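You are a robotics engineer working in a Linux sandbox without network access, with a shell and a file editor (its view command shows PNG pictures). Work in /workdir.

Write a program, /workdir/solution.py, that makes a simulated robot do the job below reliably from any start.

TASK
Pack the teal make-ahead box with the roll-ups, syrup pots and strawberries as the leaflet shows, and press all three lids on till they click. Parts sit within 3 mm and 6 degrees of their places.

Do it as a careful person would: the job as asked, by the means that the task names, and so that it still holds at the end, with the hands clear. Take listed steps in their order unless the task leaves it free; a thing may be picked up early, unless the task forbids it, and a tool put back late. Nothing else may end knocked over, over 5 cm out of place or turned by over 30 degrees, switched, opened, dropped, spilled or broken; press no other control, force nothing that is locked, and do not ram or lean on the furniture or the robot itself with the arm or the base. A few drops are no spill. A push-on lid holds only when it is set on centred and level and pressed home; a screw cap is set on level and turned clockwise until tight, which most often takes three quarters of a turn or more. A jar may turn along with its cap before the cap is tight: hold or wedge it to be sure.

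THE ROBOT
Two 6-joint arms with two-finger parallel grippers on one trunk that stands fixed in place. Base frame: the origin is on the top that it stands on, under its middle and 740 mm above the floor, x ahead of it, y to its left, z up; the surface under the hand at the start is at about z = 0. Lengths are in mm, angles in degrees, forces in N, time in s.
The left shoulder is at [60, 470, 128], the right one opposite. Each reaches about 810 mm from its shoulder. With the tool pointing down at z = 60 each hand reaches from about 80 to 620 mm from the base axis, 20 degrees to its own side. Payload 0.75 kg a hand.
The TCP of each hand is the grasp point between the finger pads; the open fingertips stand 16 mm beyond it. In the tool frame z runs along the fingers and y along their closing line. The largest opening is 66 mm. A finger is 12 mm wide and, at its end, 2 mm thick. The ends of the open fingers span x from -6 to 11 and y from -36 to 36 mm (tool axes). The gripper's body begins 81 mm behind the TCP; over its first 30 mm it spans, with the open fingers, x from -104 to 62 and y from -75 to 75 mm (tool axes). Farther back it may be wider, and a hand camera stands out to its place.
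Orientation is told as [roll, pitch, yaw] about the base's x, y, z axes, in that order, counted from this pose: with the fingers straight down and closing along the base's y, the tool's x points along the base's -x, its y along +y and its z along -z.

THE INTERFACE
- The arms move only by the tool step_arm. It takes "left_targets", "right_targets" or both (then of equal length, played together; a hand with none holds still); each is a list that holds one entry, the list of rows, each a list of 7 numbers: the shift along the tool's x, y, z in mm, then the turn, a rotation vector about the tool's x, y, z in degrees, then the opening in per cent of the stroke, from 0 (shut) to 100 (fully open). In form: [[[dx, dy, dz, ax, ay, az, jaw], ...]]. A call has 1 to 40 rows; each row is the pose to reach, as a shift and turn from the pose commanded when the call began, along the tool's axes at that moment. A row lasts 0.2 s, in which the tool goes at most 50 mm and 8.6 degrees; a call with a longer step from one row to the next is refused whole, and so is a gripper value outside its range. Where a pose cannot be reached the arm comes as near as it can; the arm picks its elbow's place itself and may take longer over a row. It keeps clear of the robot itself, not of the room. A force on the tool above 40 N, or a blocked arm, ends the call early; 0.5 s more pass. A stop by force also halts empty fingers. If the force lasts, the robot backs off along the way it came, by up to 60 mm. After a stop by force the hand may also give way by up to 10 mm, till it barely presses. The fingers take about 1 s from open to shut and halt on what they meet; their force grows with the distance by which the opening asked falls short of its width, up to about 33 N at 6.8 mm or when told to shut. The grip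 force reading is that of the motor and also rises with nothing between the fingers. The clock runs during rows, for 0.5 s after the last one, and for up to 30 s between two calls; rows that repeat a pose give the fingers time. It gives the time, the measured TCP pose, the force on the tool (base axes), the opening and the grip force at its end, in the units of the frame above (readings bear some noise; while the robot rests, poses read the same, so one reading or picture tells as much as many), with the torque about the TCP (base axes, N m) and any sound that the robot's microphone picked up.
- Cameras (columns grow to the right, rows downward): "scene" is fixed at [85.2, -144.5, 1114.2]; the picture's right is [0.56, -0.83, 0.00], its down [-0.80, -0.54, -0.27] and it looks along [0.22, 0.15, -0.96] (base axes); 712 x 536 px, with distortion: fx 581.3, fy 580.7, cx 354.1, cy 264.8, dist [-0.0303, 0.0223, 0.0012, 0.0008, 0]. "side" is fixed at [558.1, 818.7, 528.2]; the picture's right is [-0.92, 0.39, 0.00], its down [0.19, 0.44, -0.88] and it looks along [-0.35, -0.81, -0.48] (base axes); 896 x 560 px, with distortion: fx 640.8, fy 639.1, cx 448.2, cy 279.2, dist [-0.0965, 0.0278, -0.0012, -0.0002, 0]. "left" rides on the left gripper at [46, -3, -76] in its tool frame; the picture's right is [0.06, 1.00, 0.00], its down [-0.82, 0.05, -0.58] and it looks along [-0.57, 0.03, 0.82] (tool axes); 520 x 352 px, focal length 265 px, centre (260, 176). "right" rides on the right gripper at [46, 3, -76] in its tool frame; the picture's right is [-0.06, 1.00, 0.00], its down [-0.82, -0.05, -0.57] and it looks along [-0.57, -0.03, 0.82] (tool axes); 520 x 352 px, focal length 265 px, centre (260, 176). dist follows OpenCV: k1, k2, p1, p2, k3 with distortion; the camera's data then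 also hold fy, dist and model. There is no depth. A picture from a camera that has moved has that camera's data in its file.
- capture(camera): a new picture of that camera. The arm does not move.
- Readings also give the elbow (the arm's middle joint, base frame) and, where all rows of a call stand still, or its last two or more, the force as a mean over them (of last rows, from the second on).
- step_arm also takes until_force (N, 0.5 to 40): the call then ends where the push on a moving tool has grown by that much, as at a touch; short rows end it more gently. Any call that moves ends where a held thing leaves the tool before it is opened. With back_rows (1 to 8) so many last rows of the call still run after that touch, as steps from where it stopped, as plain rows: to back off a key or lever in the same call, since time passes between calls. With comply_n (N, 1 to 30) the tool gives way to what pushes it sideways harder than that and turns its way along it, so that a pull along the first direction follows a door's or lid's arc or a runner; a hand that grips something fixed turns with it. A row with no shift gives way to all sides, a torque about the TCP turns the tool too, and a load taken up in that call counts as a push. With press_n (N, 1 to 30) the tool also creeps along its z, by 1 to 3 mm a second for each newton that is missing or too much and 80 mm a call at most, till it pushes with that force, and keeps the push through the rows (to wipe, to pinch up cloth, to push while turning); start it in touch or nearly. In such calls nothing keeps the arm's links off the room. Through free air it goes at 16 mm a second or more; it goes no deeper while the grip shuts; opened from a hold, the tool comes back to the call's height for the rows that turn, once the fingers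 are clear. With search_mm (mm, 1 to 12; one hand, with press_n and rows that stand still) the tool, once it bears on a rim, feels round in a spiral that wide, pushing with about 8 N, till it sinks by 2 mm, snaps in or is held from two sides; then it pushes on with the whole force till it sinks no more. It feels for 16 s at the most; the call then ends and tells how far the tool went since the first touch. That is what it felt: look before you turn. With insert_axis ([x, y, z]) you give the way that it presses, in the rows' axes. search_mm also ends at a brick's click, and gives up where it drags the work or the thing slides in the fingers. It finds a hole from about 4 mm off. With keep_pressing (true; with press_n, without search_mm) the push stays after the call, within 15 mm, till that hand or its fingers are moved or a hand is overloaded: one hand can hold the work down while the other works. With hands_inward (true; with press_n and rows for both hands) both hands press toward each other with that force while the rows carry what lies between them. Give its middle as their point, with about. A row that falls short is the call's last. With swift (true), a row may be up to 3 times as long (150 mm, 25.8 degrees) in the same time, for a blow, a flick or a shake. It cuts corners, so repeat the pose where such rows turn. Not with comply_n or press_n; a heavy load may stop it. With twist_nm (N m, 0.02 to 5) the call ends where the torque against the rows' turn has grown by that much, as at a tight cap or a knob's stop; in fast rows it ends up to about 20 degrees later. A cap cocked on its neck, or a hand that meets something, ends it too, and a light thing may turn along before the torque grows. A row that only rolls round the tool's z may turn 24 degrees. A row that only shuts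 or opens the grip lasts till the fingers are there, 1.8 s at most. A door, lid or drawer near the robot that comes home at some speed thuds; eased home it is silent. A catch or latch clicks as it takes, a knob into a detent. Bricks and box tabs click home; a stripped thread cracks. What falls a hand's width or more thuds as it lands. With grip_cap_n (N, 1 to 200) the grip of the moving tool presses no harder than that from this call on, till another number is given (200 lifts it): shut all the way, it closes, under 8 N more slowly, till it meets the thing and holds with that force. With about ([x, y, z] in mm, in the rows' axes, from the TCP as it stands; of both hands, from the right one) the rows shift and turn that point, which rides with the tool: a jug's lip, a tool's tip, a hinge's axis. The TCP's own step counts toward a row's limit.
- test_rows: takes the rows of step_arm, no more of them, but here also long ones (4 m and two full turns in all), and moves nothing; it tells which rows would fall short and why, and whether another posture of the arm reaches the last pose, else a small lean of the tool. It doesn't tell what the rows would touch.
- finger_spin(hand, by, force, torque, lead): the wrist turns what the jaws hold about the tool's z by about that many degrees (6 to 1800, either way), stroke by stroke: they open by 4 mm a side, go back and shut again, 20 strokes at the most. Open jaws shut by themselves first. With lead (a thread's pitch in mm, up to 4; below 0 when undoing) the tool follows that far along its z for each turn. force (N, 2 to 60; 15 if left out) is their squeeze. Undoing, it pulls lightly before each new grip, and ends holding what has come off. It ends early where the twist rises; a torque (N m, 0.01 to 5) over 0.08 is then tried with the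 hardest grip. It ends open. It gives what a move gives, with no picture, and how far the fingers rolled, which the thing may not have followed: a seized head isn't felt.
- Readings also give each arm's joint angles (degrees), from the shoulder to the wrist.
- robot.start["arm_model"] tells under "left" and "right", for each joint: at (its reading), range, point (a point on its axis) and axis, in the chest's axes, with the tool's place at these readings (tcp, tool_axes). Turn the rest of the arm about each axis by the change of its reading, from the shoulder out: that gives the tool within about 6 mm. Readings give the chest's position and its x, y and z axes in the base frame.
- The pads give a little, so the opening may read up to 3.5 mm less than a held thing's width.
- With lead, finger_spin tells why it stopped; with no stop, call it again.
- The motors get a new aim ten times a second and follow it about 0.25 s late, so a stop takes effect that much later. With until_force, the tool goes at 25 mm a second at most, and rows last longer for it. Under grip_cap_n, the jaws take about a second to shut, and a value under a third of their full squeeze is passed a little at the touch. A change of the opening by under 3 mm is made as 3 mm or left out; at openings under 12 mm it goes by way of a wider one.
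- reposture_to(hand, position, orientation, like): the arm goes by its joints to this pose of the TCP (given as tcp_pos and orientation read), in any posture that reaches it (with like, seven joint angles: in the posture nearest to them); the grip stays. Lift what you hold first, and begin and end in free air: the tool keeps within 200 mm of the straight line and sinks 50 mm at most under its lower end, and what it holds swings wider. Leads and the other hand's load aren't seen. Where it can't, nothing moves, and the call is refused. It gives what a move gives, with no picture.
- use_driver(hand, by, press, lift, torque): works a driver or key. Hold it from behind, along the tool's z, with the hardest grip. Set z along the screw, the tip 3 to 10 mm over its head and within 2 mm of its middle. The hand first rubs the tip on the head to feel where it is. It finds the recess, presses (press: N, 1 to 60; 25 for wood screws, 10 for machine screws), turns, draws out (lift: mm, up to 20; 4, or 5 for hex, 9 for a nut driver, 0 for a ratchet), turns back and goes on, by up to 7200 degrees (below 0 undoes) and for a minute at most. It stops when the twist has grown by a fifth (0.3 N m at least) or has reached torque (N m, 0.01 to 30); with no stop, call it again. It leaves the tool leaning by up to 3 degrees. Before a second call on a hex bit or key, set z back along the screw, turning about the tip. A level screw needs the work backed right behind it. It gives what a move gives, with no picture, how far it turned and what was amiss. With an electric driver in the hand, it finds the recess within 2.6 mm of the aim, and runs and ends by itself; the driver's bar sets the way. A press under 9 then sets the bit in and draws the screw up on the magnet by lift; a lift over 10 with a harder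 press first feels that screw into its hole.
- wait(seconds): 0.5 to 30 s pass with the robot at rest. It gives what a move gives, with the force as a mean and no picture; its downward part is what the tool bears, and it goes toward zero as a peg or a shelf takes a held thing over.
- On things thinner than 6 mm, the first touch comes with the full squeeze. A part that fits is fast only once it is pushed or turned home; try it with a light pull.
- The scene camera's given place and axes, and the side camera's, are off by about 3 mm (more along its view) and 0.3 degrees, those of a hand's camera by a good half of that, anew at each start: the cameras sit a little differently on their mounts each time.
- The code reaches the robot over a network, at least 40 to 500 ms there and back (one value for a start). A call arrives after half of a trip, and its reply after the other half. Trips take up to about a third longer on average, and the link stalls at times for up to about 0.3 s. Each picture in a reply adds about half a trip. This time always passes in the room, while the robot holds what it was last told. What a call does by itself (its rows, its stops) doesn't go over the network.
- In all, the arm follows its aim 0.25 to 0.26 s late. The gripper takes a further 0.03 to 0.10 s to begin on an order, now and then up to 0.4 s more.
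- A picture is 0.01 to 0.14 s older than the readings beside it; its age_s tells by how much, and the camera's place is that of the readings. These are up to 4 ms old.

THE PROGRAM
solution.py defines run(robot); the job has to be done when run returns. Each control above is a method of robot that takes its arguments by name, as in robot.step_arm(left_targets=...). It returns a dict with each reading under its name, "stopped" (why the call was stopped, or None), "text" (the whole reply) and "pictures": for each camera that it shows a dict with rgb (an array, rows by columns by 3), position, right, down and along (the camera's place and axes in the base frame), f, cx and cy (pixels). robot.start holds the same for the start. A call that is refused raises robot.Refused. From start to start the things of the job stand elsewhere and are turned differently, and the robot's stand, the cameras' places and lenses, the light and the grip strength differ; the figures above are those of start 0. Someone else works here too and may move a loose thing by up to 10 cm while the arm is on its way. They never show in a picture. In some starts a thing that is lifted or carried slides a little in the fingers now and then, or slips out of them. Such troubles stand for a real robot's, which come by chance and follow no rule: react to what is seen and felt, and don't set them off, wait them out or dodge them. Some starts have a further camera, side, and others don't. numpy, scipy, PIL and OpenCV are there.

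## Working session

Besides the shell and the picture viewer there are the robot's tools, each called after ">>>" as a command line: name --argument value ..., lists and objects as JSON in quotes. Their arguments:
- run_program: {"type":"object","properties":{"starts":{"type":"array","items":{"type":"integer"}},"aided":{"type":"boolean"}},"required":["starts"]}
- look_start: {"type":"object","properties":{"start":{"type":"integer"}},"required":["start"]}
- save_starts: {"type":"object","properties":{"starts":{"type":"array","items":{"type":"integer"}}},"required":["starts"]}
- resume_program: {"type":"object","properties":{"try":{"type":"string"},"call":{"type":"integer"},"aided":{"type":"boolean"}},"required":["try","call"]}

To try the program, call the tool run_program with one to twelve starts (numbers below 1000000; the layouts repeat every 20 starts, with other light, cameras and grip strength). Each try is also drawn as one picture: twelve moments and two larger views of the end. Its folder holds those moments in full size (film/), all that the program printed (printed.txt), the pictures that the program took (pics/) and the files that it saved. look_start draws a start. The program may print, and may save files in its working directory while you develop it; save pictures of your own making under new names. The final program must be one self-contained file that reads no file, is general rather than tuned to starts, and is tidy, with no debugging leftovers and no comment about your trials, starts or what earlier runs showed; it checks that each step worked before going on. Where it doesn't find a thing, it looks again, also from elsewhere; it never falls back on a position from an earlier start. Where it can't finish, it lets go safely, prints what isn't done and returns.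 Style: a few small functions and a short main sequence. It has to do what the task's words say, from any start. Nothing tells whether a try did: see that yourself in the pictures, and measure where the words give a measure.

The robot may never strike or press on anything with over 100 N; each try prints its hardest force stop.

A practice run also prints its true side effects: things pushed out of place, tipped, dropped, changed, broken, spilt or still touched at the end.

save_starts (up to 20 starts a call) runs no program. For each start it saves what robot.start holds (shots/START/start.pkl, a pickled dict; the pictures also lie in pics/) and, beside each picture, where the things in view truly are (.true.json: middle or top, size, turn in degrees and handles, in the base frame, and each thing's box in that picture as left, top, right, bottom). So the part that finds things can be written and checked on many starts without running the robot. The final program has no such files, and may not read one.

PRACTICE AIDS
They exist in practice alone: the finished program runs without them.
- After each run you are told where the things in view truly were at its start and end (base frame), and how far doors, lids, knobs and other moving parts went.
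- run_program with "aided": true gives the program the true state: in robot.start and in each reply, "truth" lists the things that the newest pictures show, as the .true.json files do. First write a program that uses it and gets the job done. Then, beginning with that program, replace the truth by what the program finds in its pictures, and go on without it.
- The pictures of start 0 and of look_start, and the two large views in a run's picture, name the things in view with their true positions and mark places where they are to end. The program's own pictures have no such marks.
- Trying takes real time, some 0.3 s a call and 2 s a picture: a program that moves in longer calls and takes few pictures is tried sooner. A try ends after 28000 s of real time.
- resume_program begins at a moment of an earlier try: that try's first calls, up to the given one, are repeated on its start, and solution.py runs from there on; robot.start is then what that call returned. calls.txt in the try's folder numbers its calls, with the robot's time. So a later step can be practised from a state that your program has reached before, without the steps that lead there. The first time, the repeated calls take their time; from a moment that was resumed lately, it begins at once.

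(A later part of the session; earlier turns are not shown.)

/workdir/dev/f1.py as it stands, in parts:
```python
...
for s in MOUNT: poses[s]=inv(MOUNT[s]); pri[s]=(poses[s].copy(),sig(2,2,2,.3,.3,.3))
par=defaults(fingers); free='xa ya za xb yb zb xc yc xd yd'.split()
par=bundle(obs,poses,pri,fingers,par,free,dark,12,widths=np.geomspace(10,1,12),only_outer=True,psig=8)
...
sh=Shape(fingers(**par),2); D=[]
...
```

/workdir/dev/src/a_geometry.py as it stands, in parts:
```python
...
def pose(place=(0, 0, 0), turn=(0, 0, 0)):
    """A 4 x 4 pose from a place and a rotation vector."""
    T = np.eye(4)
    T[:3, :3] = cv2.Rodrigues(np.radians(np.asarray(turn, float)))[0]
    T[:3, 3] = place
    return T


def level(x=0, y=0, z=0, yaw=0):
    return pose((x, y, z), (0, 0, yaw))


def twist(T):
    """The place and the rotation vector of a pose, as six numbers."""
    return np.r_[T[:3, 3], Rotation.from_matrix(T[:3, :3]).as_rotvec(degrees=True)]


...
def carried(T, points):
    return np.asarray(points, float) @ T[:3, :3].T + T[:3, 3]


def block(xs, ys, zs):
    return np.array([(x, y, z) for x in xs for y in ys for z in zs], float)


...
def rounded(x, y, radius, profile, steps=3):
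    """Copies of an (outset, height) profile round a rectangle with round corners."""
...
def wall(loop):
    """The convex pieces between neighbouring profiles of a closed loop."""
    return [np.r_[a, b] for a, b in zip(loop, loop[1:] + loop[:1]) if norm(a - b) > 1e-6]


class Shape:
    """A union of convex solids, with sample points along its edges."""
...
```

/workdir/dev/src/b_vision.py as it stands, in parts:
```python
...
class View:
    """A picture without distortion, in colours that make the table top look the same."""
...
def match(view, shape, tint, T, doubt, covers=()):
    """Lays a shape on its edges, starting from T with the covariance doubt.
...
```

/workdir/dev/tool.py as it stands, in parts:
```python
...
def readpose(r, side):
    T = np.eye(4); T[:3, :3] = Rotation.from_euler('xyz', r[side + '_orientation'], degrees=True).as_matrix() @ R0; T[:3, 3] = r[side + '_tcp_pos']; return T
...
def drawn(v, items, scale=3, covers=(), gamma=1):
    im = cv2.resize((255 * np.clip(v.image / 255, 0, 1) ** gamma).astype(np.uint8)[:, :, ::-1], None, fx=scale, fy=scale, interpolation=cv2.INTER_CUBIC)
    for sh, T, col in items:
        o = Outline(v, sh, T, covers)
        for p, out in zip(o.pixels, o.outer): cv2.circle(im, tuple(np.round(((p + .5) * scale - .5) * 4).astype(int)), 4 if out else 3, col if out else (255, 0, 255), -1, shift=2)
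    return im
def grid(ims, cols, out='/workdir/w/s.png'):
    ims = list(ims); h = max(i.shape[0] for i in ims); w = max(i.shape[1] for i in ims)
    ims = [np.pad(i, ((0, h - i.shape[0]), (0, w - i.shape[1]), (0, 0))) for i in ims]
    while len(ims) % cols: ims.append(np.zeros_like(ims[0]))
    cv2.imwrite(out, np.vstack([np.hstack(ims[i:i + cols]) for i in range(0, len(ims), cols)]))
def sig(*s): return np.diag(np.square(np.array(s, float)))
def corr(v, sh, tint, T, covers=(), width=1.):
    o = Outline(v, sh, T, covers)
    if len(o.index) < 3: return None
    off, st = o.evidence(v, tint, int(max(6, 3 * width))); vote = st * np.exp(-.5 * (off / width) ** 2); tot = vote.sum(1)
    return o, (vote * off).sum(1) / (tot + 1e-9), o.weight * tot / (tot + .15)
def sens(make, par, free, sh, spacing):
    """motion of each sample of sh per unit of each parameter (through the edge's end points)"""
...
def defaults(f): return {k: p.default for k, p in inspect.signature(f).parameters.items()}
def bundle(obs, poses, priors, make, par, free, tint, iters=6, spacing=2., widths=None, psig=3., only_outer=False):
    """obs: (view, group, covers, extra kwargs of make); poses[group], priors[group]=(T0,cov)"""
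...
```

View /workdir/w/s.png

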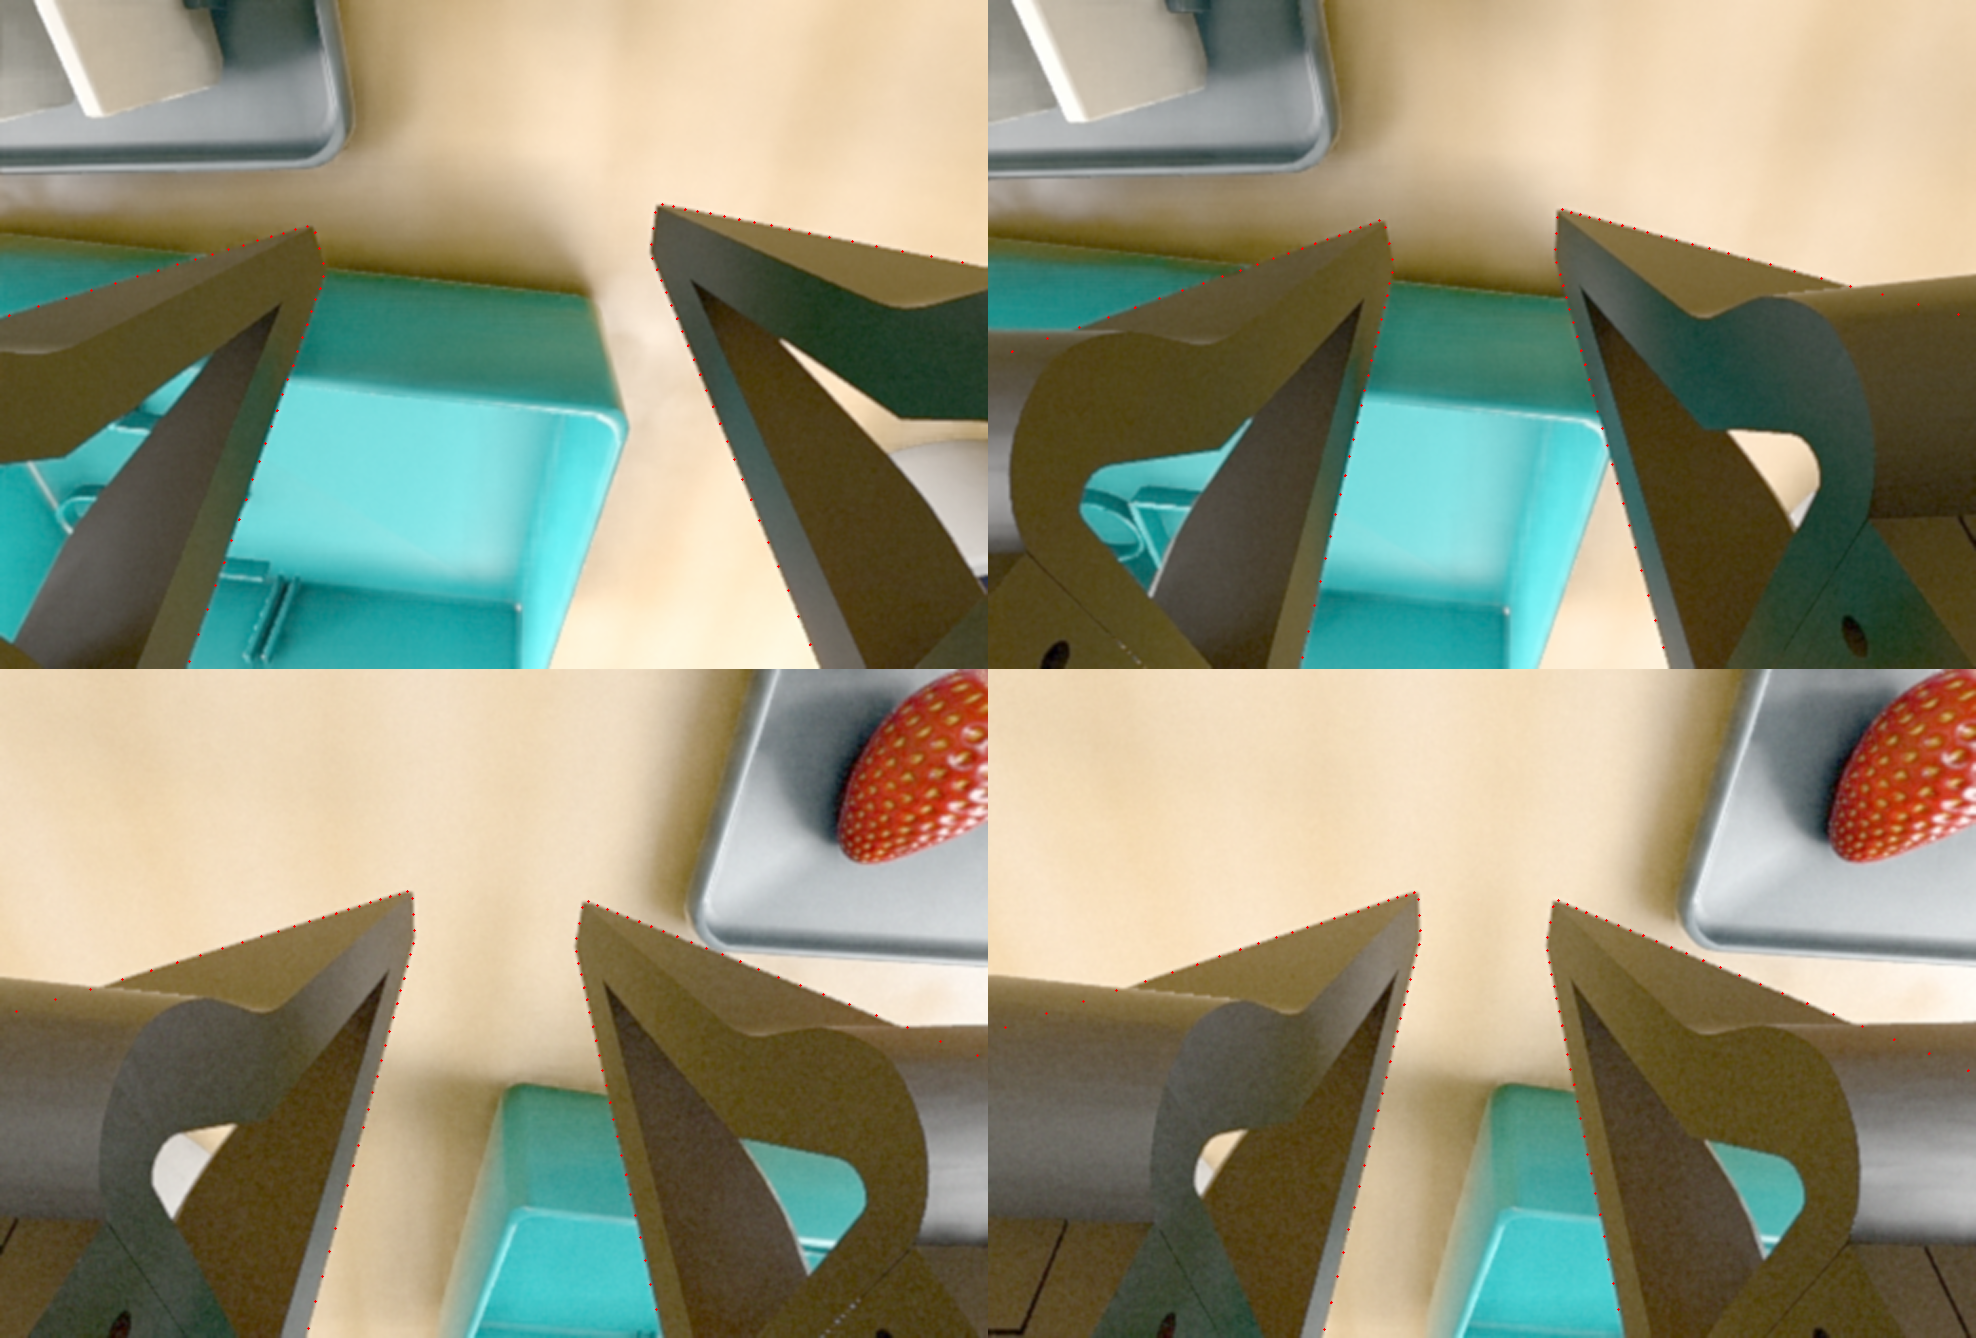

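```bash
cd /workdir && sed -i "s/free='xa ya za xb yb zb xc yc xd yd'/free='xa xb xc yc xd yd'/; s/ya=0.3/ya=0/" dev/f1.py && python dev/f1.py && cat > dev/b1.py <<'E'
exec(open('dev/tool.py').read())
def teal(c):
    r,g,b=np.moveaxis(c,-1,0); return np.clip(((g+b)/2-r)/((g+b)/2+r+20)*5,-.1,1)
def fingers(w):
    one=np.array([(9.1,0,16),(-1.3,0,16),(23.6,35,-60),(-30.2,8.1,-62)])+(0,w/2,0)
    return [one,one*(1,-1,1)]
def box(a=115,b=93,h=56,t=3,rc=7,c=.9,cb=1.5,dr=0,fl=3.5,fz=13.3,x0=16.9,x1=58,y0=20.6,y1=73.8,ft=1.35,sx=8.8,g=2.66,rt=2.8,rz=42.5,ry=83.6,rx=106.3,cx=83.7,cy=47.1,r0=19.9,r1=21.4,rh=10.7):
    S=wall(rounded(a,b,rc,[(-dr-cb,0),(-dr,cb),(0,h-c),(-c,h),(-t+c,h),(-t,h-c),(-t-dr,0.5)]))
    for s in (-1,1):
        for y in (y0,y1): S.append(block((x0,x1),(s*y-ft,s*y+ft),(1,fz)))
        S.append(block((x1-ft,x1+ft),(s*(y0-ft+.3),s*(y1+ft-.3)),(1,fz+.01)))
        for k in (-1,1): S.append(block((sx+k*g,sx+k*(g+rt)),(s*ry,s*(b-t+1)),(1,rz)))
        S.append(block((rx,a-t+1),(s*g,s*(g+rt)),(1,rz)))
        S+=[p+(cx,s*cy,0) for p in wall(rounded(r1,r1,r1,[(0,1),(0,rh),(r0-r1,rh),(r0-r1,1)],4))]
    return S+[block((-a+2.5,a-2.5),(-b+2.5,b-2.5),(.6,fl))]
if __name__=='__main__':
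    L=[l for l in pickle.load(open('runs/005_start12/log.pkl','rb')) if l['kind']=='snap' and l['tag']=='box']
    Ts=pickle.load(open('w/T12.pkl','rb'))
    MOUNT={'left':pose((46.39,-2.54,-75.6),(-28.087,-26.462,83.622)),'right':pose((46.5,2.6,-75.45),(-26.872,-28.548,90.208))}
    F=Shape(fingers(66)); dark=lambda c: np.clip((110-c.max(-1))/50,0,1)
    t=time.time(); sh=Shape(box()); print('build',time.time()-t,len(sh.points))
    obs=[];poses={};pri={}
    for k,l in enumerate(L):
        v=View(l['r']['pictures'][l['side']]); TF=match(v,F,dark,inv(MOUNT[l['side']]),sig(2,2,2.5,.25,.25,.25))[0]
        cov=[(F,TF,1.)]; t=time.time(); T,H,_,share=match(v,sh,teal,Ts[k],sig(3,3,3,1,1,1),cov)
        if k%6==0: print(k,l['side'],twist(TF@MOUNT[l['side']]),twist(inv(Ts[k])@T),round(share,2),np.sqrt(np.diag(inv(H))),round(time.time()-t,2))
        obs.append((v,k,cov,{})); poses[k]=T; pri[k]=(T,sig(9,9,9,3,3,3))
    par=bundle(obs,poses,pri,box,defaults(box),'h t rc c cb dr fz x0 x1 y0 y1 ft sx g rt rz ry rx cx cy r0 r1 rh'.split(),teal,10,widths=[.8]*10)
    pickle.dump((par,poses),open('w/box12.pkl','wb')); sh=Shape(box(**par))
    grid([drawn(obs[k][0],[(sh,poses[k],(0,0,255))],1.9,obs[k][2]) for k in (0,9,30,40)],2)
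E
time python dev/b1.py
```

```text
xa=9.01(1.34), xb=-1.36(1.34), xc=22.97(1.41), yc=37.43(1.26), xd=-29.76(1.42), yd=7.91(0.17) | rms 0.197 share 0.78
xa=8.97(1.34), xb=-1.40(1.34), xc=22.89(1.39), yc=37.55(1.05), xd=-29.83(1.40), yd=7.92(0.14) | rms 0.194 share 0.78
left [ 1.28 -0.79 -0.09 -0.37 -0.11 -0.17] [ 1.32  1.24  0.86  0.14 -0.39 -0.07]
right [-1.28  1.83 -0.53  0.07  0.12  0.22] [-2.18 -1.43 -0.24 -0.11  0.19 -0.13]
xa=8.75(0.31), xb=-1.49(0.31), xc=23.19(0.40), yc=36.69(0.91), xd=-29.86(0.40), yd=7.89(0.12) | rms 0.196 share 0.80
[ 0.11 -0.18  0.28 -0.01  0.01  0.01] [1.18 1.22 2.21 0.1  0.18 0.11]
[[ 1.09  0.96  1.06  0.08 -0.23 -0.  ]
 [-2.34 -1.5  -0.09 -0.04  0.24 -0.19]] [array([ 1.33,  1.26,  0.81,  0.24, -0.4 , -0.06]), array([-2.17, -1.34, -0.33,  0.03,  0.17, -0.14])]
build 0.08819389343261719 2500
0 right [-2.14 -1.36 -0.19 -0.13  0.16 -0.18] [-0.64  0.08  1.35  0.04 -0.05  0.05] 0.96 [0.5  0.13 0.29 0.29 0.22 0.1 ] 0.08
6 right [-2.17 -1.29 -0.32 -0.14  0.15 -0.2 ] [ 0.76  0.57  1.5  -0.5   0.02 -0.15] 0.81 [0.14 0.22 0.23 0.26 0.27 0.14] 0.08
12 right [-2.33 -1.31 -0.23 -0.15  0.21 -0.19] [ 1.28  1.06  3.49  0.22 -0.47 -0.35] 0.78 [0.13 0.17 0.19 0.33 0.27 0.15] 0.08
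18 right [-2.07 -1.35 -0.16 -0.12  0.12 -0.2 ] [-0.12  0.11  1.47  0.15  0.06  0.07] 0.91 [0.11 0.15 0.28 0.32 0.3  0.13] 0.08
24 right [-2.03 -1.37 -0.13 -0.12  0.12 -0.18] [ 0.44 -0.13  0.98  0.23 -0.17  0.1 ] 0.93 [0.2  0.16 0.31 0.35 0.3  0.12] 0.08
30 left [ 1.22  1.04  0.96 -0.03 -0.28 -0.05] [-0.07  0.2   1.19  0.09 -0.03  0.04] 0.85 [0.16 0.13 0.27 0.4  0.19 0.11] 0.08
36 left [ 0.9   1.    1.11  0.06 -0.14 -0.11] [ 0.7   0.53  2.5   0.64 -0.12  0.19] 0.99 [0.12 0.15 0.26 0.29 0.19 0.09] 0.08
42 left [ 0.97  0.97  1.05 -0.06 -0.2  -0.06] [-0.57 -0.34  1.39 -0.34 -0.21 -0.22] 0.98 [0.16 0.14 0.28 0.38 0.16 0.13] 0.08
48 left [ 1.21  0.98  0.96 -0.08 -0.3  -0.04] [-0.66  0.72  2.83 -0.03 -0.58  0.55] 0.86 [0.12 0.14 0.27 0.22 0.28 0.09] 0.09
h=53.90(0.98), t=3.00(3.00), rc=5.10(0.38), c=-1.60(0.24), cb=1.50(3.00), dr=0.00(3.00), fz=11.54(0.99), x0=17.17(0.15), x1=58.80(0.14), y0=20.83(0.06), y1=74.58(0.18), ft=1.45(0.03), sx=8.86(0.10), g=2.61(0.06), rt=2.95(0.09), rz=40.91(1.00), ry=84.57(0.22), rx=107.42(0.31), cx=84.51(0.19), cy=47.64(0.12), r0=19.75(0.07), r1=21.94(0.07), rh=9.40(0.99) | rms 0.337 share 0.78
real	0m17.356s
user	0m32.821s
sys	0m0.211s
```

View /workdir/w/s.png

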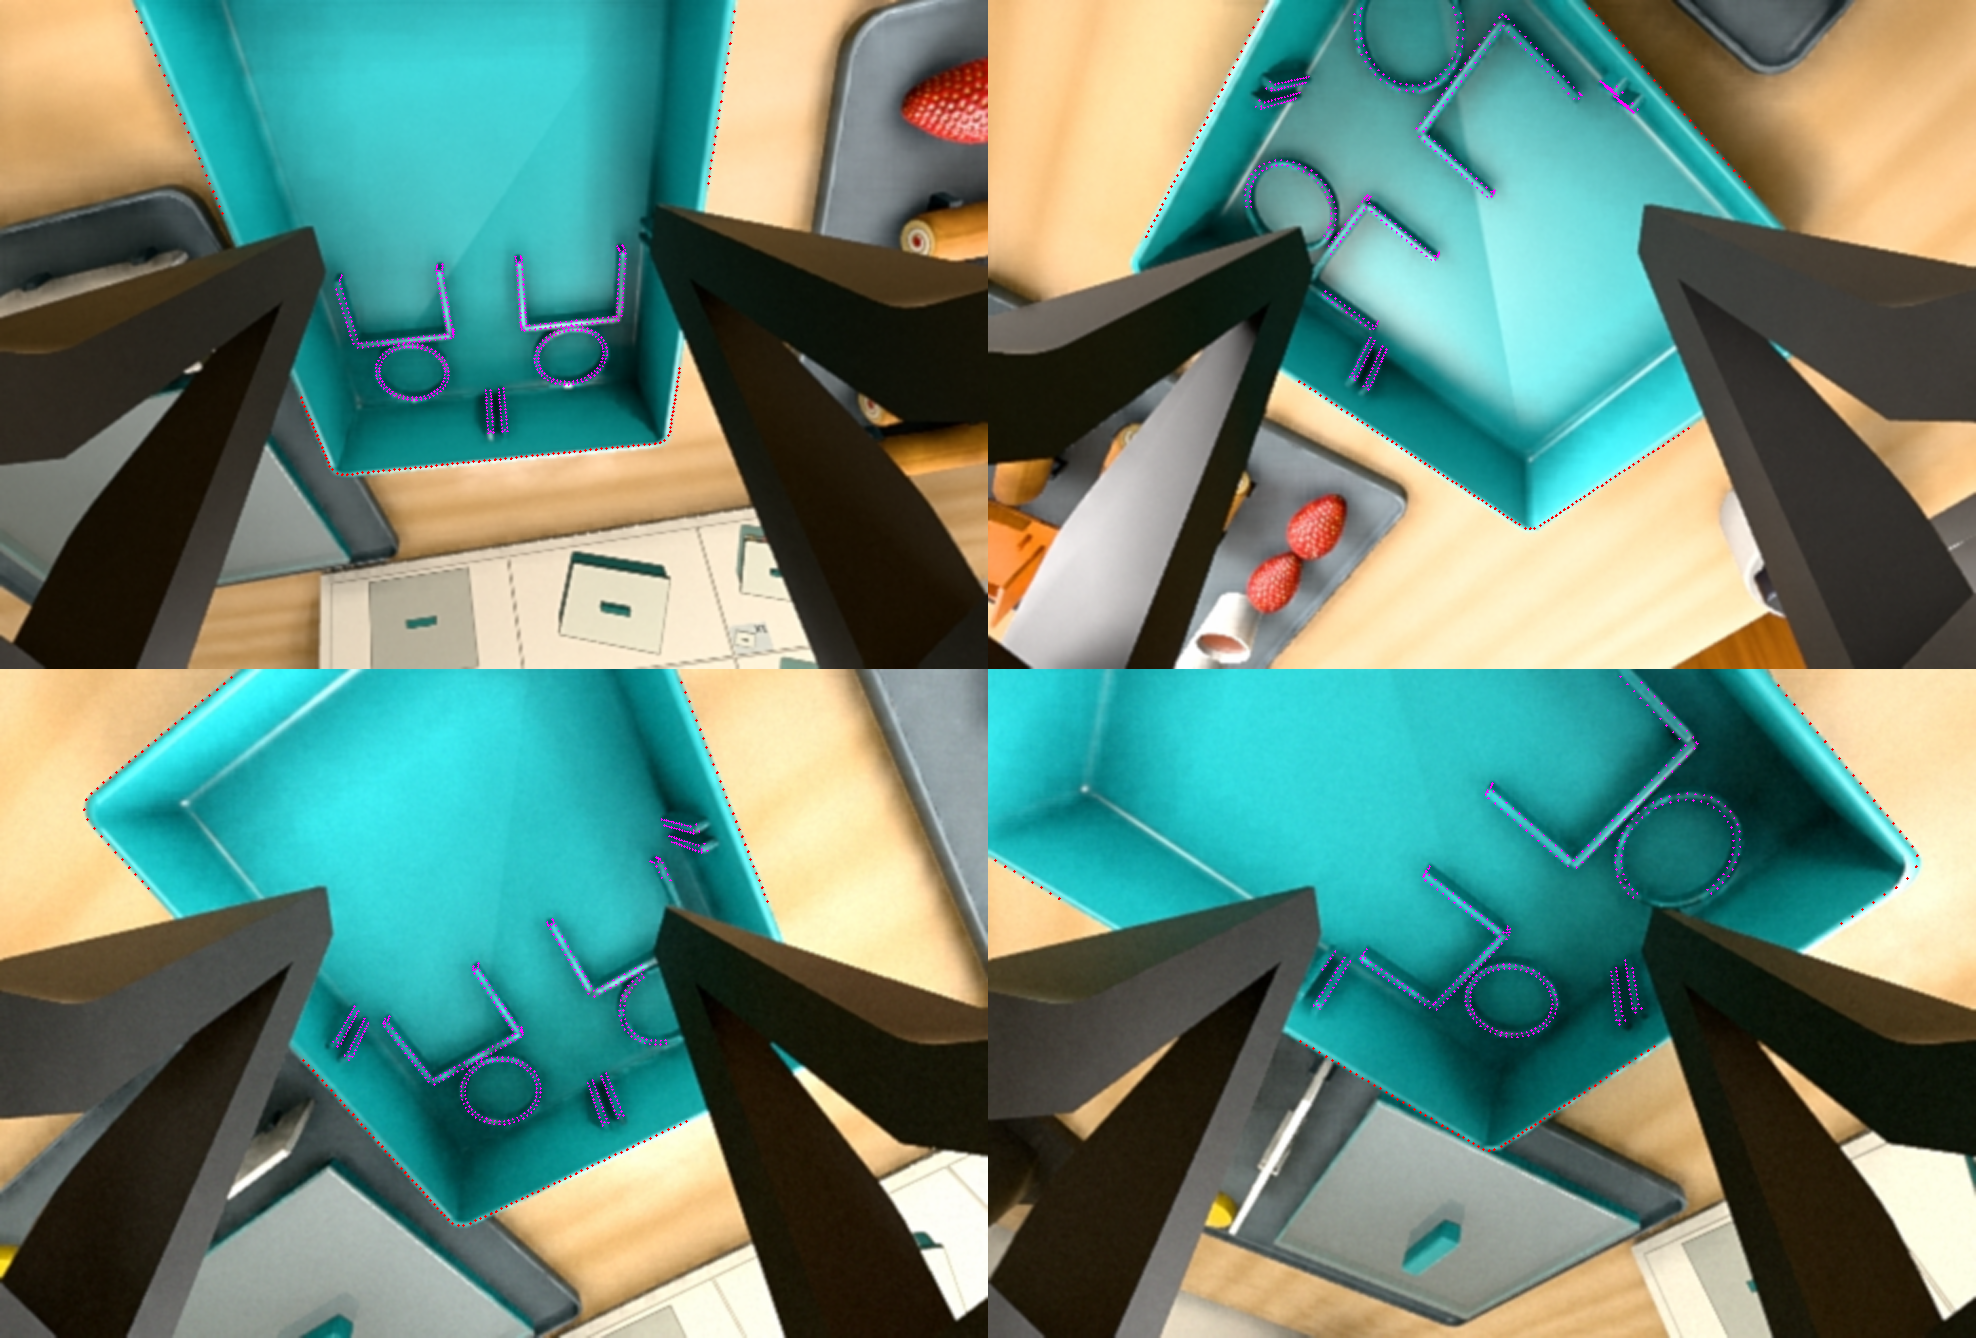

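```bash
cd /workdir && cat > dev/t10.py <<'E'
exec(open('dev/tool.py').read())
L=pickle.load(open('runs/006_start12/log.pkl','rb'))
def crop(l,x,y,w=130,h=90,s=7): return cv2.resize(list(l['r']['pictures'].values())[0]['rgb'][y:y+h,x:x+w,::-1],None,fx=s,fy=s,interpolation=cv2.INTER_CUBIC)[::-1,::-1]
F=[l for l in L if l['tag']=='fing']; D=[l for l in L if l['tag']=='drag' and l['kind']=='snap']
grid([crop(F[0],220,145,130,100),crop(F[8],220,205,130,100),crop(D[0],0,0,520,352,1.75),crop(D[1],0,0,520,352,1.75)],2)
E
python dev/t10.py; grep -E "grip|drag" runs/006_start12/printed.txt
```

```text
grip left t 270.1 cmd [277.2  57.8  45. ] err [-1.7 -1.  -2.2] [ 0.5  0.4 -0.5] F [0.2, -1.5, 7.0] open 8.9 33.0 []
drag left t 273.6 cmd [367.2  67.8  47. ] err [-15.4  -5.6  -4.6] [ 0.4  0.8 -2.1] F [-6.8, 3.3, 3.8] open 8.8 33.4 []
```

View /workdir/w/s.png

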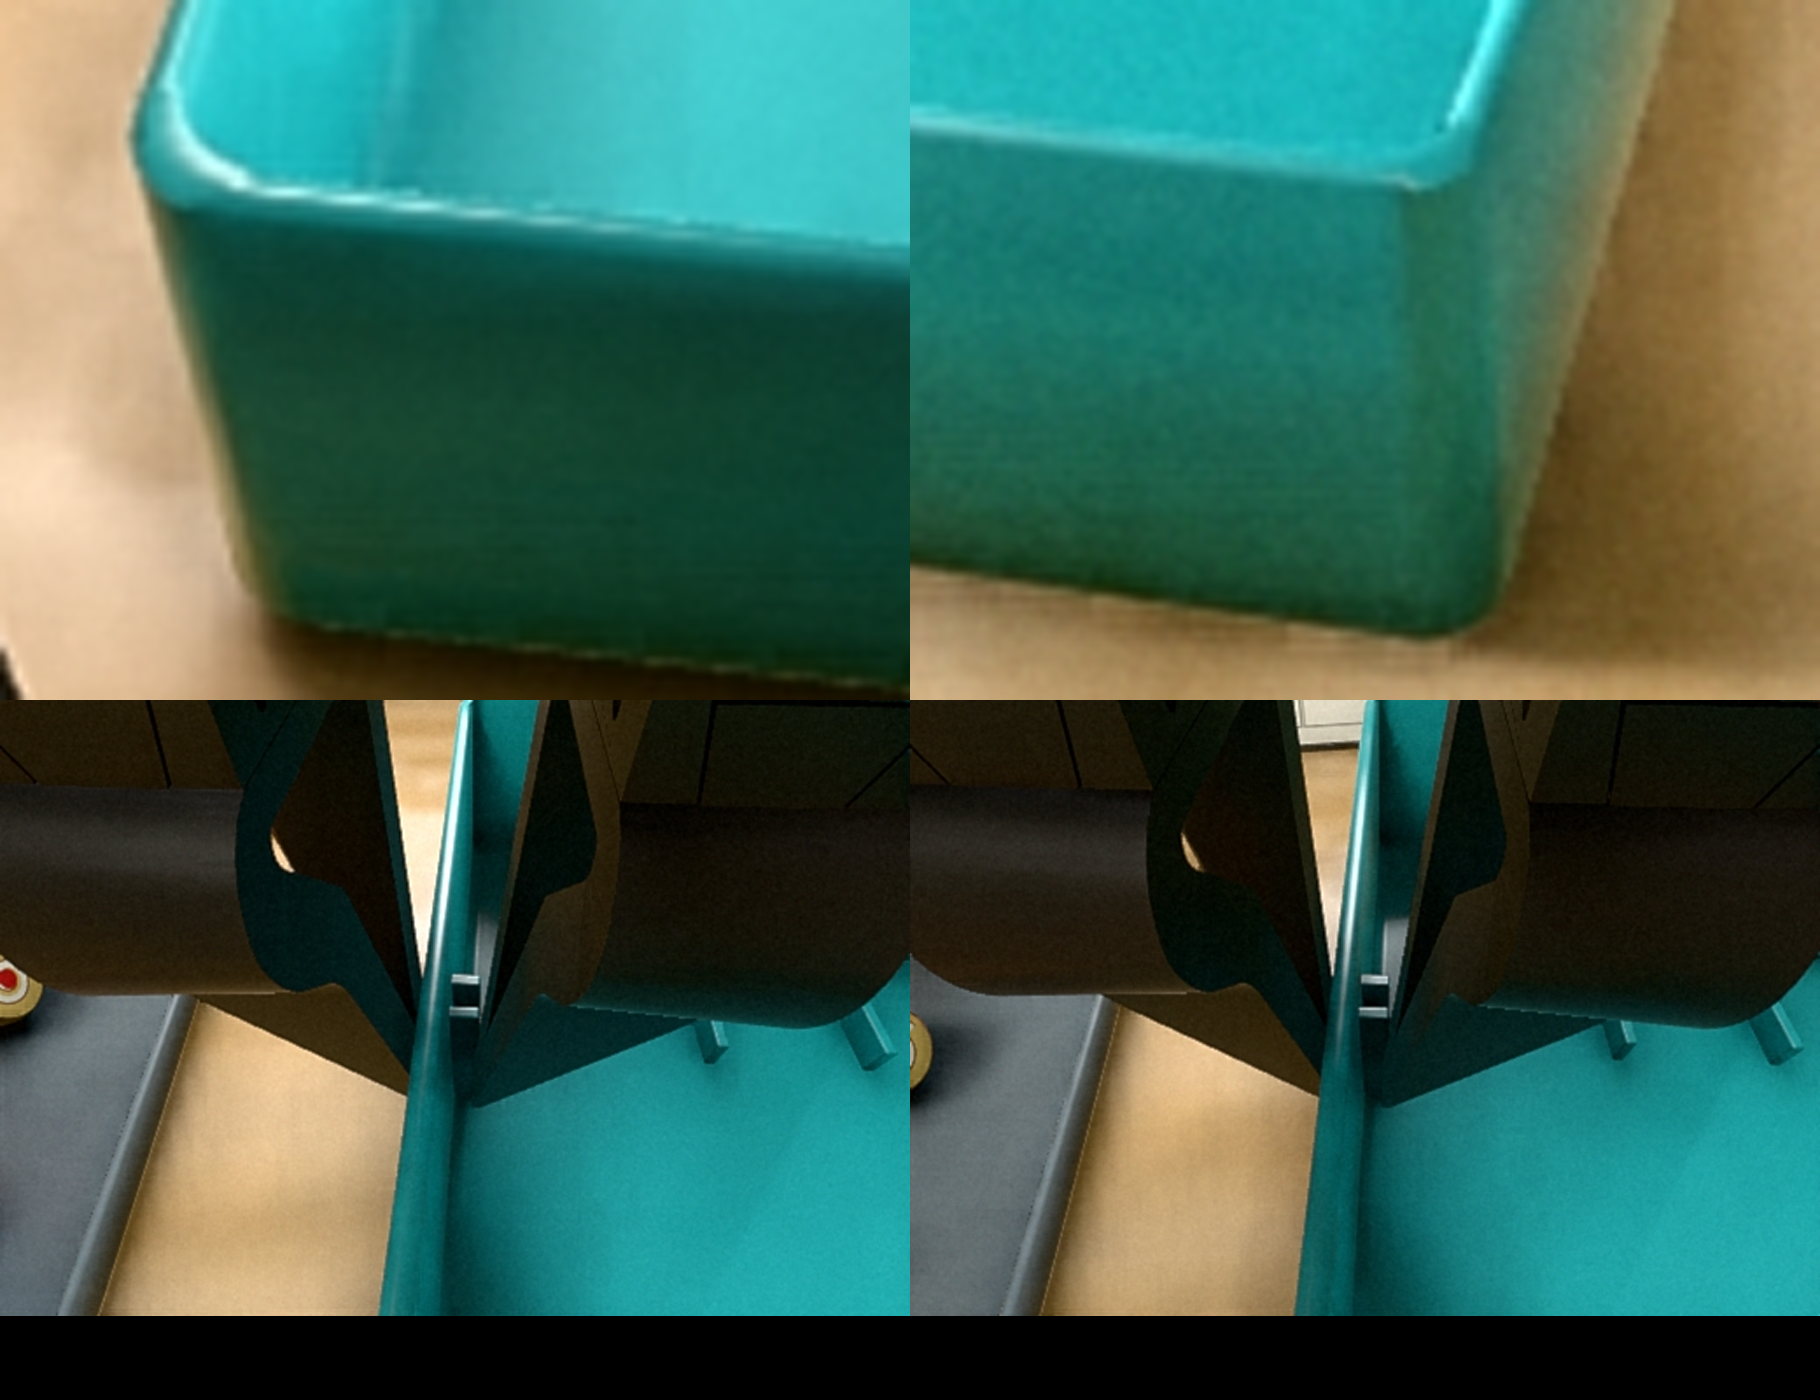

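```bash
cd /workdir && cat > dev/k1.py <<'E'
__name__='x'; exec(open('dev/b1.py').read())
from scipy.optimize import least_squares
sys.path.insert(0,'dev'); import plot
SH={'left':(60,470,128),'right':(60,-470,128)}
LINKS=[((0,0,0),2),((0,0,0),1),((59.55,0,300),1),((0,0,200),2),((0,0,100),1),((0,0,104.8),2)]
def frames(side,q):
    T=pose(SH[side]); F=[]
    for a,(off,ax) in zip(q,LINKS): T=T@pose(off,np.eye(3)[ax]*a); F.append(T)
    return F+[T@pose((0,0,95))]
def ik(side,T):
    w=T[:3,3]-199.8*T[:3,2]-SH[side]; q1=np.arctan2(w[1],w[0]); r=np.hypot(w[0],w[1]); a,b,off=np.hypot(59.55,300),300.,np.arctan2(59.55,300)
    e=np.arccos(np.clip((w@w-a*a-b*b)/(2*a*b),-1,1)); q2=np.arctan2(r,w[2])-np.arctan2(b*np.sin(e),a+b*np.cos(e))-off; q4=e+off
    return np.degrees([q1,q2,q4,*Rotation.from_matrix(Rotation.from_euler('ZY',[q1,q2+q4]).as_matrix().T@T[:3,:3]).as_euler('ZYZ')])
def torques(F,cx=0):
    M=[(.8,(0,0,0)),(.8,(20,0,210)),(.32,(0,0,105)),(.41,(0,0,50)),(.12,(0,0,45)),(.8,(cx,0,0))]
    C=[carried(f,c) for f,(m,c) in zip(F,M)]
    return np.array([sum(F[j][:3,LINKS[j][1]]@np.cross(C[k]-F[j][:3,3],(0,0,-9.81e-3*M[k][0])) for k in range(j,6)) for j in range(6)])
def jac(F):
    T=F[-1]; R=T[:3,:3].T
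    return np.array([np.r_[R@np.radians(np.cross(f[:3,ax],T[:3,3]-f[:3,3])),R@f[:3,ax]] for f,(_,ax) in zip(F,LINKS)]).T
MOUNT={'left':pose((46.39,-2.54,-75.6),(-28.087,-26.462,83.622)),'right':pose((46.5,2.6,-75.45),(-26.872,-28.548,90.208))}
dark=lambda c: np.clip((110-c.max(-1))/50,0,1)
def fingers(w):
    one=np.array([(8.75,0,16),(-1.5,0,16),(23.2,36.7,-60),(-29.85,7.9,-62)])+(0,w/2,0)
    return [one,one*(1,-1,1)]
if len(sys.argv)>1:
  ALL=pickle.load(open('runs/005_start12/log.pkl','rb'))
  L=[l for l in ALL if l['kind']=='snap' and l['tag']=='box']
  par,poses=pickle.load(open('w/box12.pkl','rb')); par.update(c=.5,h=56,fz=par['fz']+2,rz=par['rz']+2,rh=par['rh']+2); sh=Shape(box(**par)); F=Shape(fingers(66)); ims=[]
  for side in ('right','left'):
    ks=[k for k,l in enumerate(L) if l['side']==side]; V=[View(L[k]['r']['pictures'][side]) for k in ks]
    TF=inv(MOUNT[side])@pose(*np.split(np.mean([twist(MOUNT[side]@match(v,F,dark,inv(MOUNT[side]),sig(2,2,2.5,.25,.25,.25))[0]) for v in V],0),2))
    M=[match(v,sh,teal,poses[k]@pose((0,0,-2)),sig(2,2,2,1,1,1),[(F,TF,1)]) for v,k in zip(V,ks)]
    Q=[ik(side,readpose(L[k]['last'],side)) for k in ks]; TAU=np.array([torques(frames(side,q),10) for q in Q])
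    DIR=np.sign(np.diff(np.array([Q[0]]+Q),axis=0))
    W=[np.linalg.cholesky(inv(inv(m[1]+np.eye(6)*.01)+sig(.2,.2,.2,.05,.05,.05))).T for m in M]
    def res(x,model,raw=False):
        B=level(266+x[0],-33+x[1],0,-7+x[2]); out=[]
        for q,tau,d,m,w in zip(Q,TAU,DIR,M,W):
            qq=q+x[3:9]+x[9:15]*tau*('sag' in model)+x[15:21]*d*('dir' in model)+x[21:27]*np.tanh(tau/.03)*('sgn' in model)
            Fr=frames(side,qq); C=Fr[-1]@inv(TF)@pose(x[27:30],x[30:33])
            if raw: e=twist(inv(Fr[-1])@B@inv(m[0])@inv(pose(x[27:30],x[30:33]))@TF); out.append(np.r_[e,np.linalg.solve(jac(Fr),e)])
            else: out.append(w@twist(inv(m[0])@inv(C)@B))
        if raw: return np.array(out)
        return np.r_[np.concatenate(out),x[:3]/.3,x[3:9]/3,x[9:15]/1,x[15:27]/.5,x[27:30]/(.3 if 'mount' not in model else 3),x[30:33]/(.1 if 'mount' not in model else 1)]
    for model in ('','sag','sag dir','sag sgn','sag mount'):
        s=least_squares(res,np.zeros(33),args=(model,)); e=res(s.x,model,True)
        print(side,model,'cost %.0f'%s.cost,'rms',e.std(0)); print('    off',s.x[3:9],'sag',s.x[9:15],'dir',s.x[15:21],'sgn',s.x[21:27],'mount',s.x[27:])
E
time python dev/k1.py 1
```

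```text
right  cost 296 rms [1.13 1.26 0.72 0.41 0.48 0.19 0.22 0.65 1.07 0.37 0.96 0.41]
    off [ 1.23  0.42 -0.34 -3.47 -0.35  1.12] sag [ 0. -0.  0.  0. -0.  0.] dir [ 0. -0. -0. -0. -0.  0.] sgn [ 0. -0. -0. -0. -0. -0.] mount [ 0.   -0.41  0.39 -0.07  0.06  0.05]
right sag cost 263 rms [1.12 1.28 0.67 0.42 0.48 0.19 0.22 0.66 1.08 0.36 0.96 0.41]
    off [ 1.21  1.2   0.18 -3.43 -0.36  1.06] sag [-0.   -0.07 -0.18 -0.36 -0.32  0.62] dir [ 0. -0.  0. -0.  0. -0.] sgn [-0. -0. -0. -0. -0. -0.] mount [-0.12 -0.   -0.05 -0.17  0.07  0.06]
right sag dir cost 239 rms [1.13 1.25 0.65 0.41 0.48 0.18 0.22 0.66 1.08 0.36 0.96 0.41]
    off [ 1.22  1.15  0.12 -3.45 -0.32  1.07] sag [-0.   -0.07 -0.17 -0.3  -0.29  0.67] dir [ 0.02  0.02  0.04  0.04  0.02 -0.06] sgn [-0.  0.  0. -0.  0. -0.] mount [-0.07 -0.02  0.14 -0.14  0.06  0.05]
right sag sgn cost 259 rms [1.11 1.27 0.67 0.41 0.48 0.19 0.22 0.66 1.08 0.37 0.96 0.4 ]
    off [ 1.21  1.12  0.2  -3.43 -0.39  1.06] sag [-0.   -0.07 -0.17 -0.24 -0.42  0.03] dir [ 0. -0. -0. -0.  0.  0.] sgn [-0.    0.03  0.01 -0.03  0.02  0.15] mount [-0.08 -0.03 -0.03 -0.18  0.06  0.05]
right sag mount cost 261 rms [1.12 1.29 0.67 0.42 0.48 0.19 0.22 0.66 1.08 0.37 0.97 0.41]
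    off [ 1.21  1.29  0.11 -3.43 -0.36  0.99] sag [-0.   -0.08 -0.17 -0.46 -0.41  0.63] dir [-0. -0.  0.  0. -0.  0.] sgn [-0.  0. -0. -0. -0.  0.] mount [-0.15  0.07 -0.41 -0.23  0.03  0.17]
left  cost 352 rms [1.13 1.46 0.69 0.48 0.52 0.29 0.28 0.93 1.76 0.44 1.24 0.46]
    off [ 0.03  0.25 -0.2   0.79  0.67 -0.71] sag [0. 0. 0. 0. 0. 0.] dir [ 0.  0.  0. -0. -0. -0.] sgn [-0.  0. -0. -0. -0. -0.] mount [-0.47  0.37 -1.01  0.03  0.11  0.13]
left sag cost 348 rms [1.11 1.45 0.7  0.48 0.51 0.28 0.27 0.92 1.74 0.43 1.24 0.44]
    off [ 0.02  0.19  0.3   0.8   0.65 -0.72] sag [-0.    0.01 -0.11 -0.1  -0.02 -0.99] dir [ 0. -0. -0. -0.  0. -0.] sgn [ 0. -0. -0.  0. -0.  0.] mount [-0.48  0.44 -1.1  -0.    0.11  0.13]
left sag dir cost 337 rms [1.11 1.43 0.7  0.48 0.5  0.28 0.27 0.93 1.76 0.43 1.25 0.45]
    off [ 0.02  0.26  0.25  0.8   0.69 -0.67] sag [-0.    0.   -0.11 -0.17 -0.08 -1.12] dir [ 0.    0.01  0.02 -0.01 -0.01  0.  ] sgn [ 0.  0.  0.  0. -0.  0.] mount [-0.48  0.48 -1.1  -0.01  0.11  0.13]
left sag sgn cost 342 rms [1.11 1.44 0.7  0.48 0.5  0.26 0.28 0.92 1.74 0.44 1.24 0.43]
    off [ 0.02  0.18  0.28  0.8   0.69 -0.76] sag [-0.    0.01 -0.12 -0.19  0.04 -0.04] dir [ 0.  0. -0.  0.  0. -0.] sgn [ 0.    0.    0.01  0.04  0.   -0.24] mount [-0.47  0.39 -1.    0.02  0.11  0.13]
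left sag mount cost 317 rms [1.   1.31 0.67 0.46 0.46 0.24 0.26 0.92 1.73 0.42 1.25 0.4 ]
    off [ 0.03  0.9  -0.23  0.8   0.6  -0.62] sag [-0.   -0.02 -0.04 -0.78 -0.62 -0.21] dir [ 0. -0.  0.  0. -0. -0.] sgn [-0.  0. -0. -0.  0.  0.] mount [-0.49  1.89 -3.96 -0.18  0.14  0.07]
real	0m14.452s
user	0m18.210s
sys	0m0.210s
```

```bash
cd /workdir && cat > dev/k2.py <<'E'
sys_argv=__import__('sys').argv[:]; __import__('sys').argv[1:]=[]; exec(open('dev/k1.py').read())
FS={}
def fing(w):
    if w not in FS: FS[w]=Shape(fingers(w))
    return FS[w]
def getmount(side,V):
    return inv(MOUNT[side])@pose(*np.split(np.mean([twist(MOUNT[side]@match(v,fing(66),dark,inv(MOUNT[side]),sig(2,2,2.5,.25,.25,.25))[0]) for v in V],0),2))
def load(run,tags):
    out=[]
    for l in pickle.load(open(f'runs/{run}/log.pkl','rb')):
        if l['kind']=='snap' and l['tag'] in tags and l['side'] in l['r']['pictures'] and l['last'][l['side']+'_opening']>45:
            s=l['side']; q=ik(s,readpose(l['last'],s))
            out.append(dict(side=s,tag=l['tag'],v=View(l['r']['pictures'][s]),q=q,tau=torques(frames(s,q),10),w=l['last'][s+'_opening']))
    return out
def camera(o,K,TF): return frames(o['side'],o['q']+K[:6]+K[6:12]*o['tau'])[-1]@pose(K[12:15],K[15:18])@inv(TF)
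KS=np.r_[[3]*6,.01,.3,.3,.3,.3,.01,.3,.3,.3,.1,.1,.1]
def joint(O,x,TF,B0,make,par,free,tint,iters,width,local=(.3,.3,.3,.1,.1,.1)):
    par=dict(par); par0=dict(par); ng=len(free); nx=39; PL=inv(sig(*local))
    XS=np.r_[.3,.3,.3,KS,KS]
    def rel(o,x):
        K=x[3:21] if o['side']=='left' else x[21:39]
        return inv(pose(*np.split(o['d'],2)))@inv(camera(o,K,TF[o['side']])@TF[o['side']])@B0@level(x[0],x[1],0,x[2])
    for o in O: o.setdefault('d',np.zeros(6))
    for it in range(iters):
        sh=Shape(make(**par),2.); D=sens(make,par,free,sh,2.); N=ng+nx
        A=np.diag(np.r_[np.full(ng,1/4.),1/XS**2]); b=-A@np.r_[[par[f]-par0[f] for f in free],x]; loc=[]; st=[]
        for o in O:
            tf=TF[o['side']]; T=rel(o,x); o['T']=tf@T; o['cov']=[(fing(o['w']),tf,1.)]
            c=corr(o['v'],sh,tint,o['T'],o['cov'],width)
            if c is None: continue
            ol,r,w=c; st.append((np.sqrt((w*r*r).sum()/(w.sum()+1e-9)),(w*ol.outer).sum()/((ol.weight*ol.outer).sum()+1e-9))); o['st']=st[-1]; w=w/(15*width**2)
            Jx=np.zeros((6,nx))
            for i in list(range(3))+list(range(3,21) if o['side']=='left' else range(21,39)):
                xx=x.copy(); xx[i]+=.01; Jx[:,i]=twist(inv(T)@rel(o,xx))/.01
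            Jd=np.array([twist(inv(T)@inv(pose(*np.split(e*.01,2)))@T)/.01 for e in np.eye(6)]).T
            Jg=np.c_[np.array([(ol.slopes[:,:3]*d[ol.index]).sum(1) for d in D]).T.reshape(len(r),-1),ol.slopes@Jx]; J=ol.slopes@Jd
            Hi=inv(J.T@(J*w[:,None])+PL); C=J.T@(Jg*w[:,None]); bl=J.T@(w*r)-PL@o['d']
            A+=Jg.T@(Jg*w[:,None])-C.T@Hi@C; b+=Jg.T@(w*r)-C.T@Hi@bl; loc.append((o,Hi,C,bl))
        d=np.linalg.solve(A,b)
        for f,dd in zip(free,d): par[f]+=dd*1.3
        x=x+d[ng:]*1.3
        for o,Hi,C,bl in loc: o['d']=o['d']+Hi@(bl-C@d)*1.3
    sd=np.sqrt(np.diag(inv(A)))
    print(', '.join(f'{f}={par[f]:.2f}({s:.2f})' for f,s in zip(free,sd)),'| rms,share',np.mean(st,0))
    print(' box',x[:3],'\n L',x[3:21],'\n R',x[21:],'\n local rms',np.std([o['d'] for o in O],0))
    return x,par
if sys_argv[1:]==['1']:
    O=load('005_start12',('box','rparts','lparts'))+load('006_start12',('fing',))
    TF={s:getmount(s,[o['v'] for o in O if o['side']==s and o['tag']=='box']) for s in MOUNT}
    x=np.zeros(39); x[3:9]=[0.02,0.19,0.3,0.8,0.65,-0.72]; x[10:12]=[0,-.11]; x[21:27]=[1.21,1.2,0.18,-3.43,-0.36,1.06]; x[28:32]=[-.07,-.18,-.36,-.32]
    B0=level(266,-33,0,-7); par=defaults(box); par.update(c=.6,rc=6,cx=84,cy=47.4,y1=74.2,x1=58.4)
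    x,par=joint(O,x,TF,B0,box,par,[],teal,4,2.5)
    free='a b h rc c cb dr fz x0 x1 y0 y1 ft sx g rt rz ry rx cx cy r0 r1 rh'.split()
    x,par=joint(O,x,TF,B0,box,par,free,teal,4,1.3)
    x,par=joint(O,x,TF,B0,box,par,free,teal,6,.8)
    pickle.dump((x,par,TF),open('w/kin12.pkl','wb')); sh=Shape(box(**par))
    grid([drawn(O[k]['v'],[(sh,O[k]['T'],(0,0,255))],1.9,O[k]['cov']) for k in (40,58,-6,-1)],2)
E
time python dev/k2.py 1
```

```text
 | rms,share [0.66 0.86]
 box [-0.05  0.   -0.08] 
 L [ 0.05  0.44  0.84  0.66  0.5  -0.84 -0.   -0.03 -0.24 -0.13  0.19 -0.    0.08 -0.09 -0.13 -0.08 -0.03 -0.  ] 
 R [ 1.23  1.14  0.2  -3.4  -0.35  0.85 -0.   -0.07 -0.19 -0.19  0.09  0.    0.06  0.07 -0.04 -0.03 -0.1   0.  ] 
 local rms [0.07 0.08 0.08 0.02 0.02 0.01]
a=114.44(0.13), b=92.98(0.11), h=54.72(0.53), rc=6.83(0.41), c=0.58(0.38), cb=1.81(0.73), dr=0.15(0.39), fz=11.84(0.52), x0=16.63(0.21), x1=57.73(0.13), y0=20.51(0.08), y1=73.50(0.14), ft=1.39(0.04), sx=8.63(0.11), g=2.67(0.09), rt=2.66(0.13), rz=41.08(0.58), ry=83.32(0.20), rx=105.79(0.32), cx=83.34(0.19), cy=47.13(0.11), r0=20.04(0.09), r1=21.27(0.09), rh=9.06(0.54) | rms,share [0.42 0.83]
 box [-0.36 -0.19 -0.07] 
 L [ 0.04  0.71  0.08  0.62  0.48 -0.83 -0.   -0.04 -0.08 -0.18  0.12 -0.    0.11 -0.02 -0.13 -0.05 -0.06 -0.  ] 
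 R [ 1.24  1.17 -0.31 -3.36 -0.47  0.88  0.   -0.05 -0.04 -0.27 -0.05  0.    0.1  -0.04  0.12 -0.09 -0.16  0.  ] 
 local rms [0.09 0.1  0.12 0.03 0.03 0.02]
a=114.32(0.14), b=93.00(0.13), h=54.11(0.40), rc=6.66(0.29), c=0.05(0.14), cb=2.09(0.60), dr=-0.54(0.28), fz=11.72(0.42), x0=17.01(0.13), x1=57.97(0.09), y0=20.53(0.05), y1=73.52(0.10), ft=1.43(0.03), sx=8.87(0.08), g=2.61(0.06), rt=2.84(0.08), rz=41.05(0.45), ry=83.23(0.14), rx=105.86(0.22), cx=83.35(0.13), cy=47.02(0.08), r0=19.46(0.06), r1=21.63(0.06), rh=9.44(0.44) | rms,share [0.34 0.79]
 box [-0.51 -0.21 -0.09] 
 L [ 0.02  0.75  0.18  0.65  0.44 -0.81  0.   -0.04 -0.1  -0.21  0.06 -0.    0.07 -0.05 -0.18 -0.05 -0.07 -0.  ] 
 R [ 1.26  1.19 -0.12 -3.41 -0.46  0.96 -0.   -0.05 -0.09 -0.28 -0.05  0.    0.11 -0.03  0.08 -0.1  -0.15  0.  ] 
 local rms [0.11 0.12 0.16 0.03 0.04 0.03]
real	0m24.962s
user	0m44.955s
sys	0m0.227s
```

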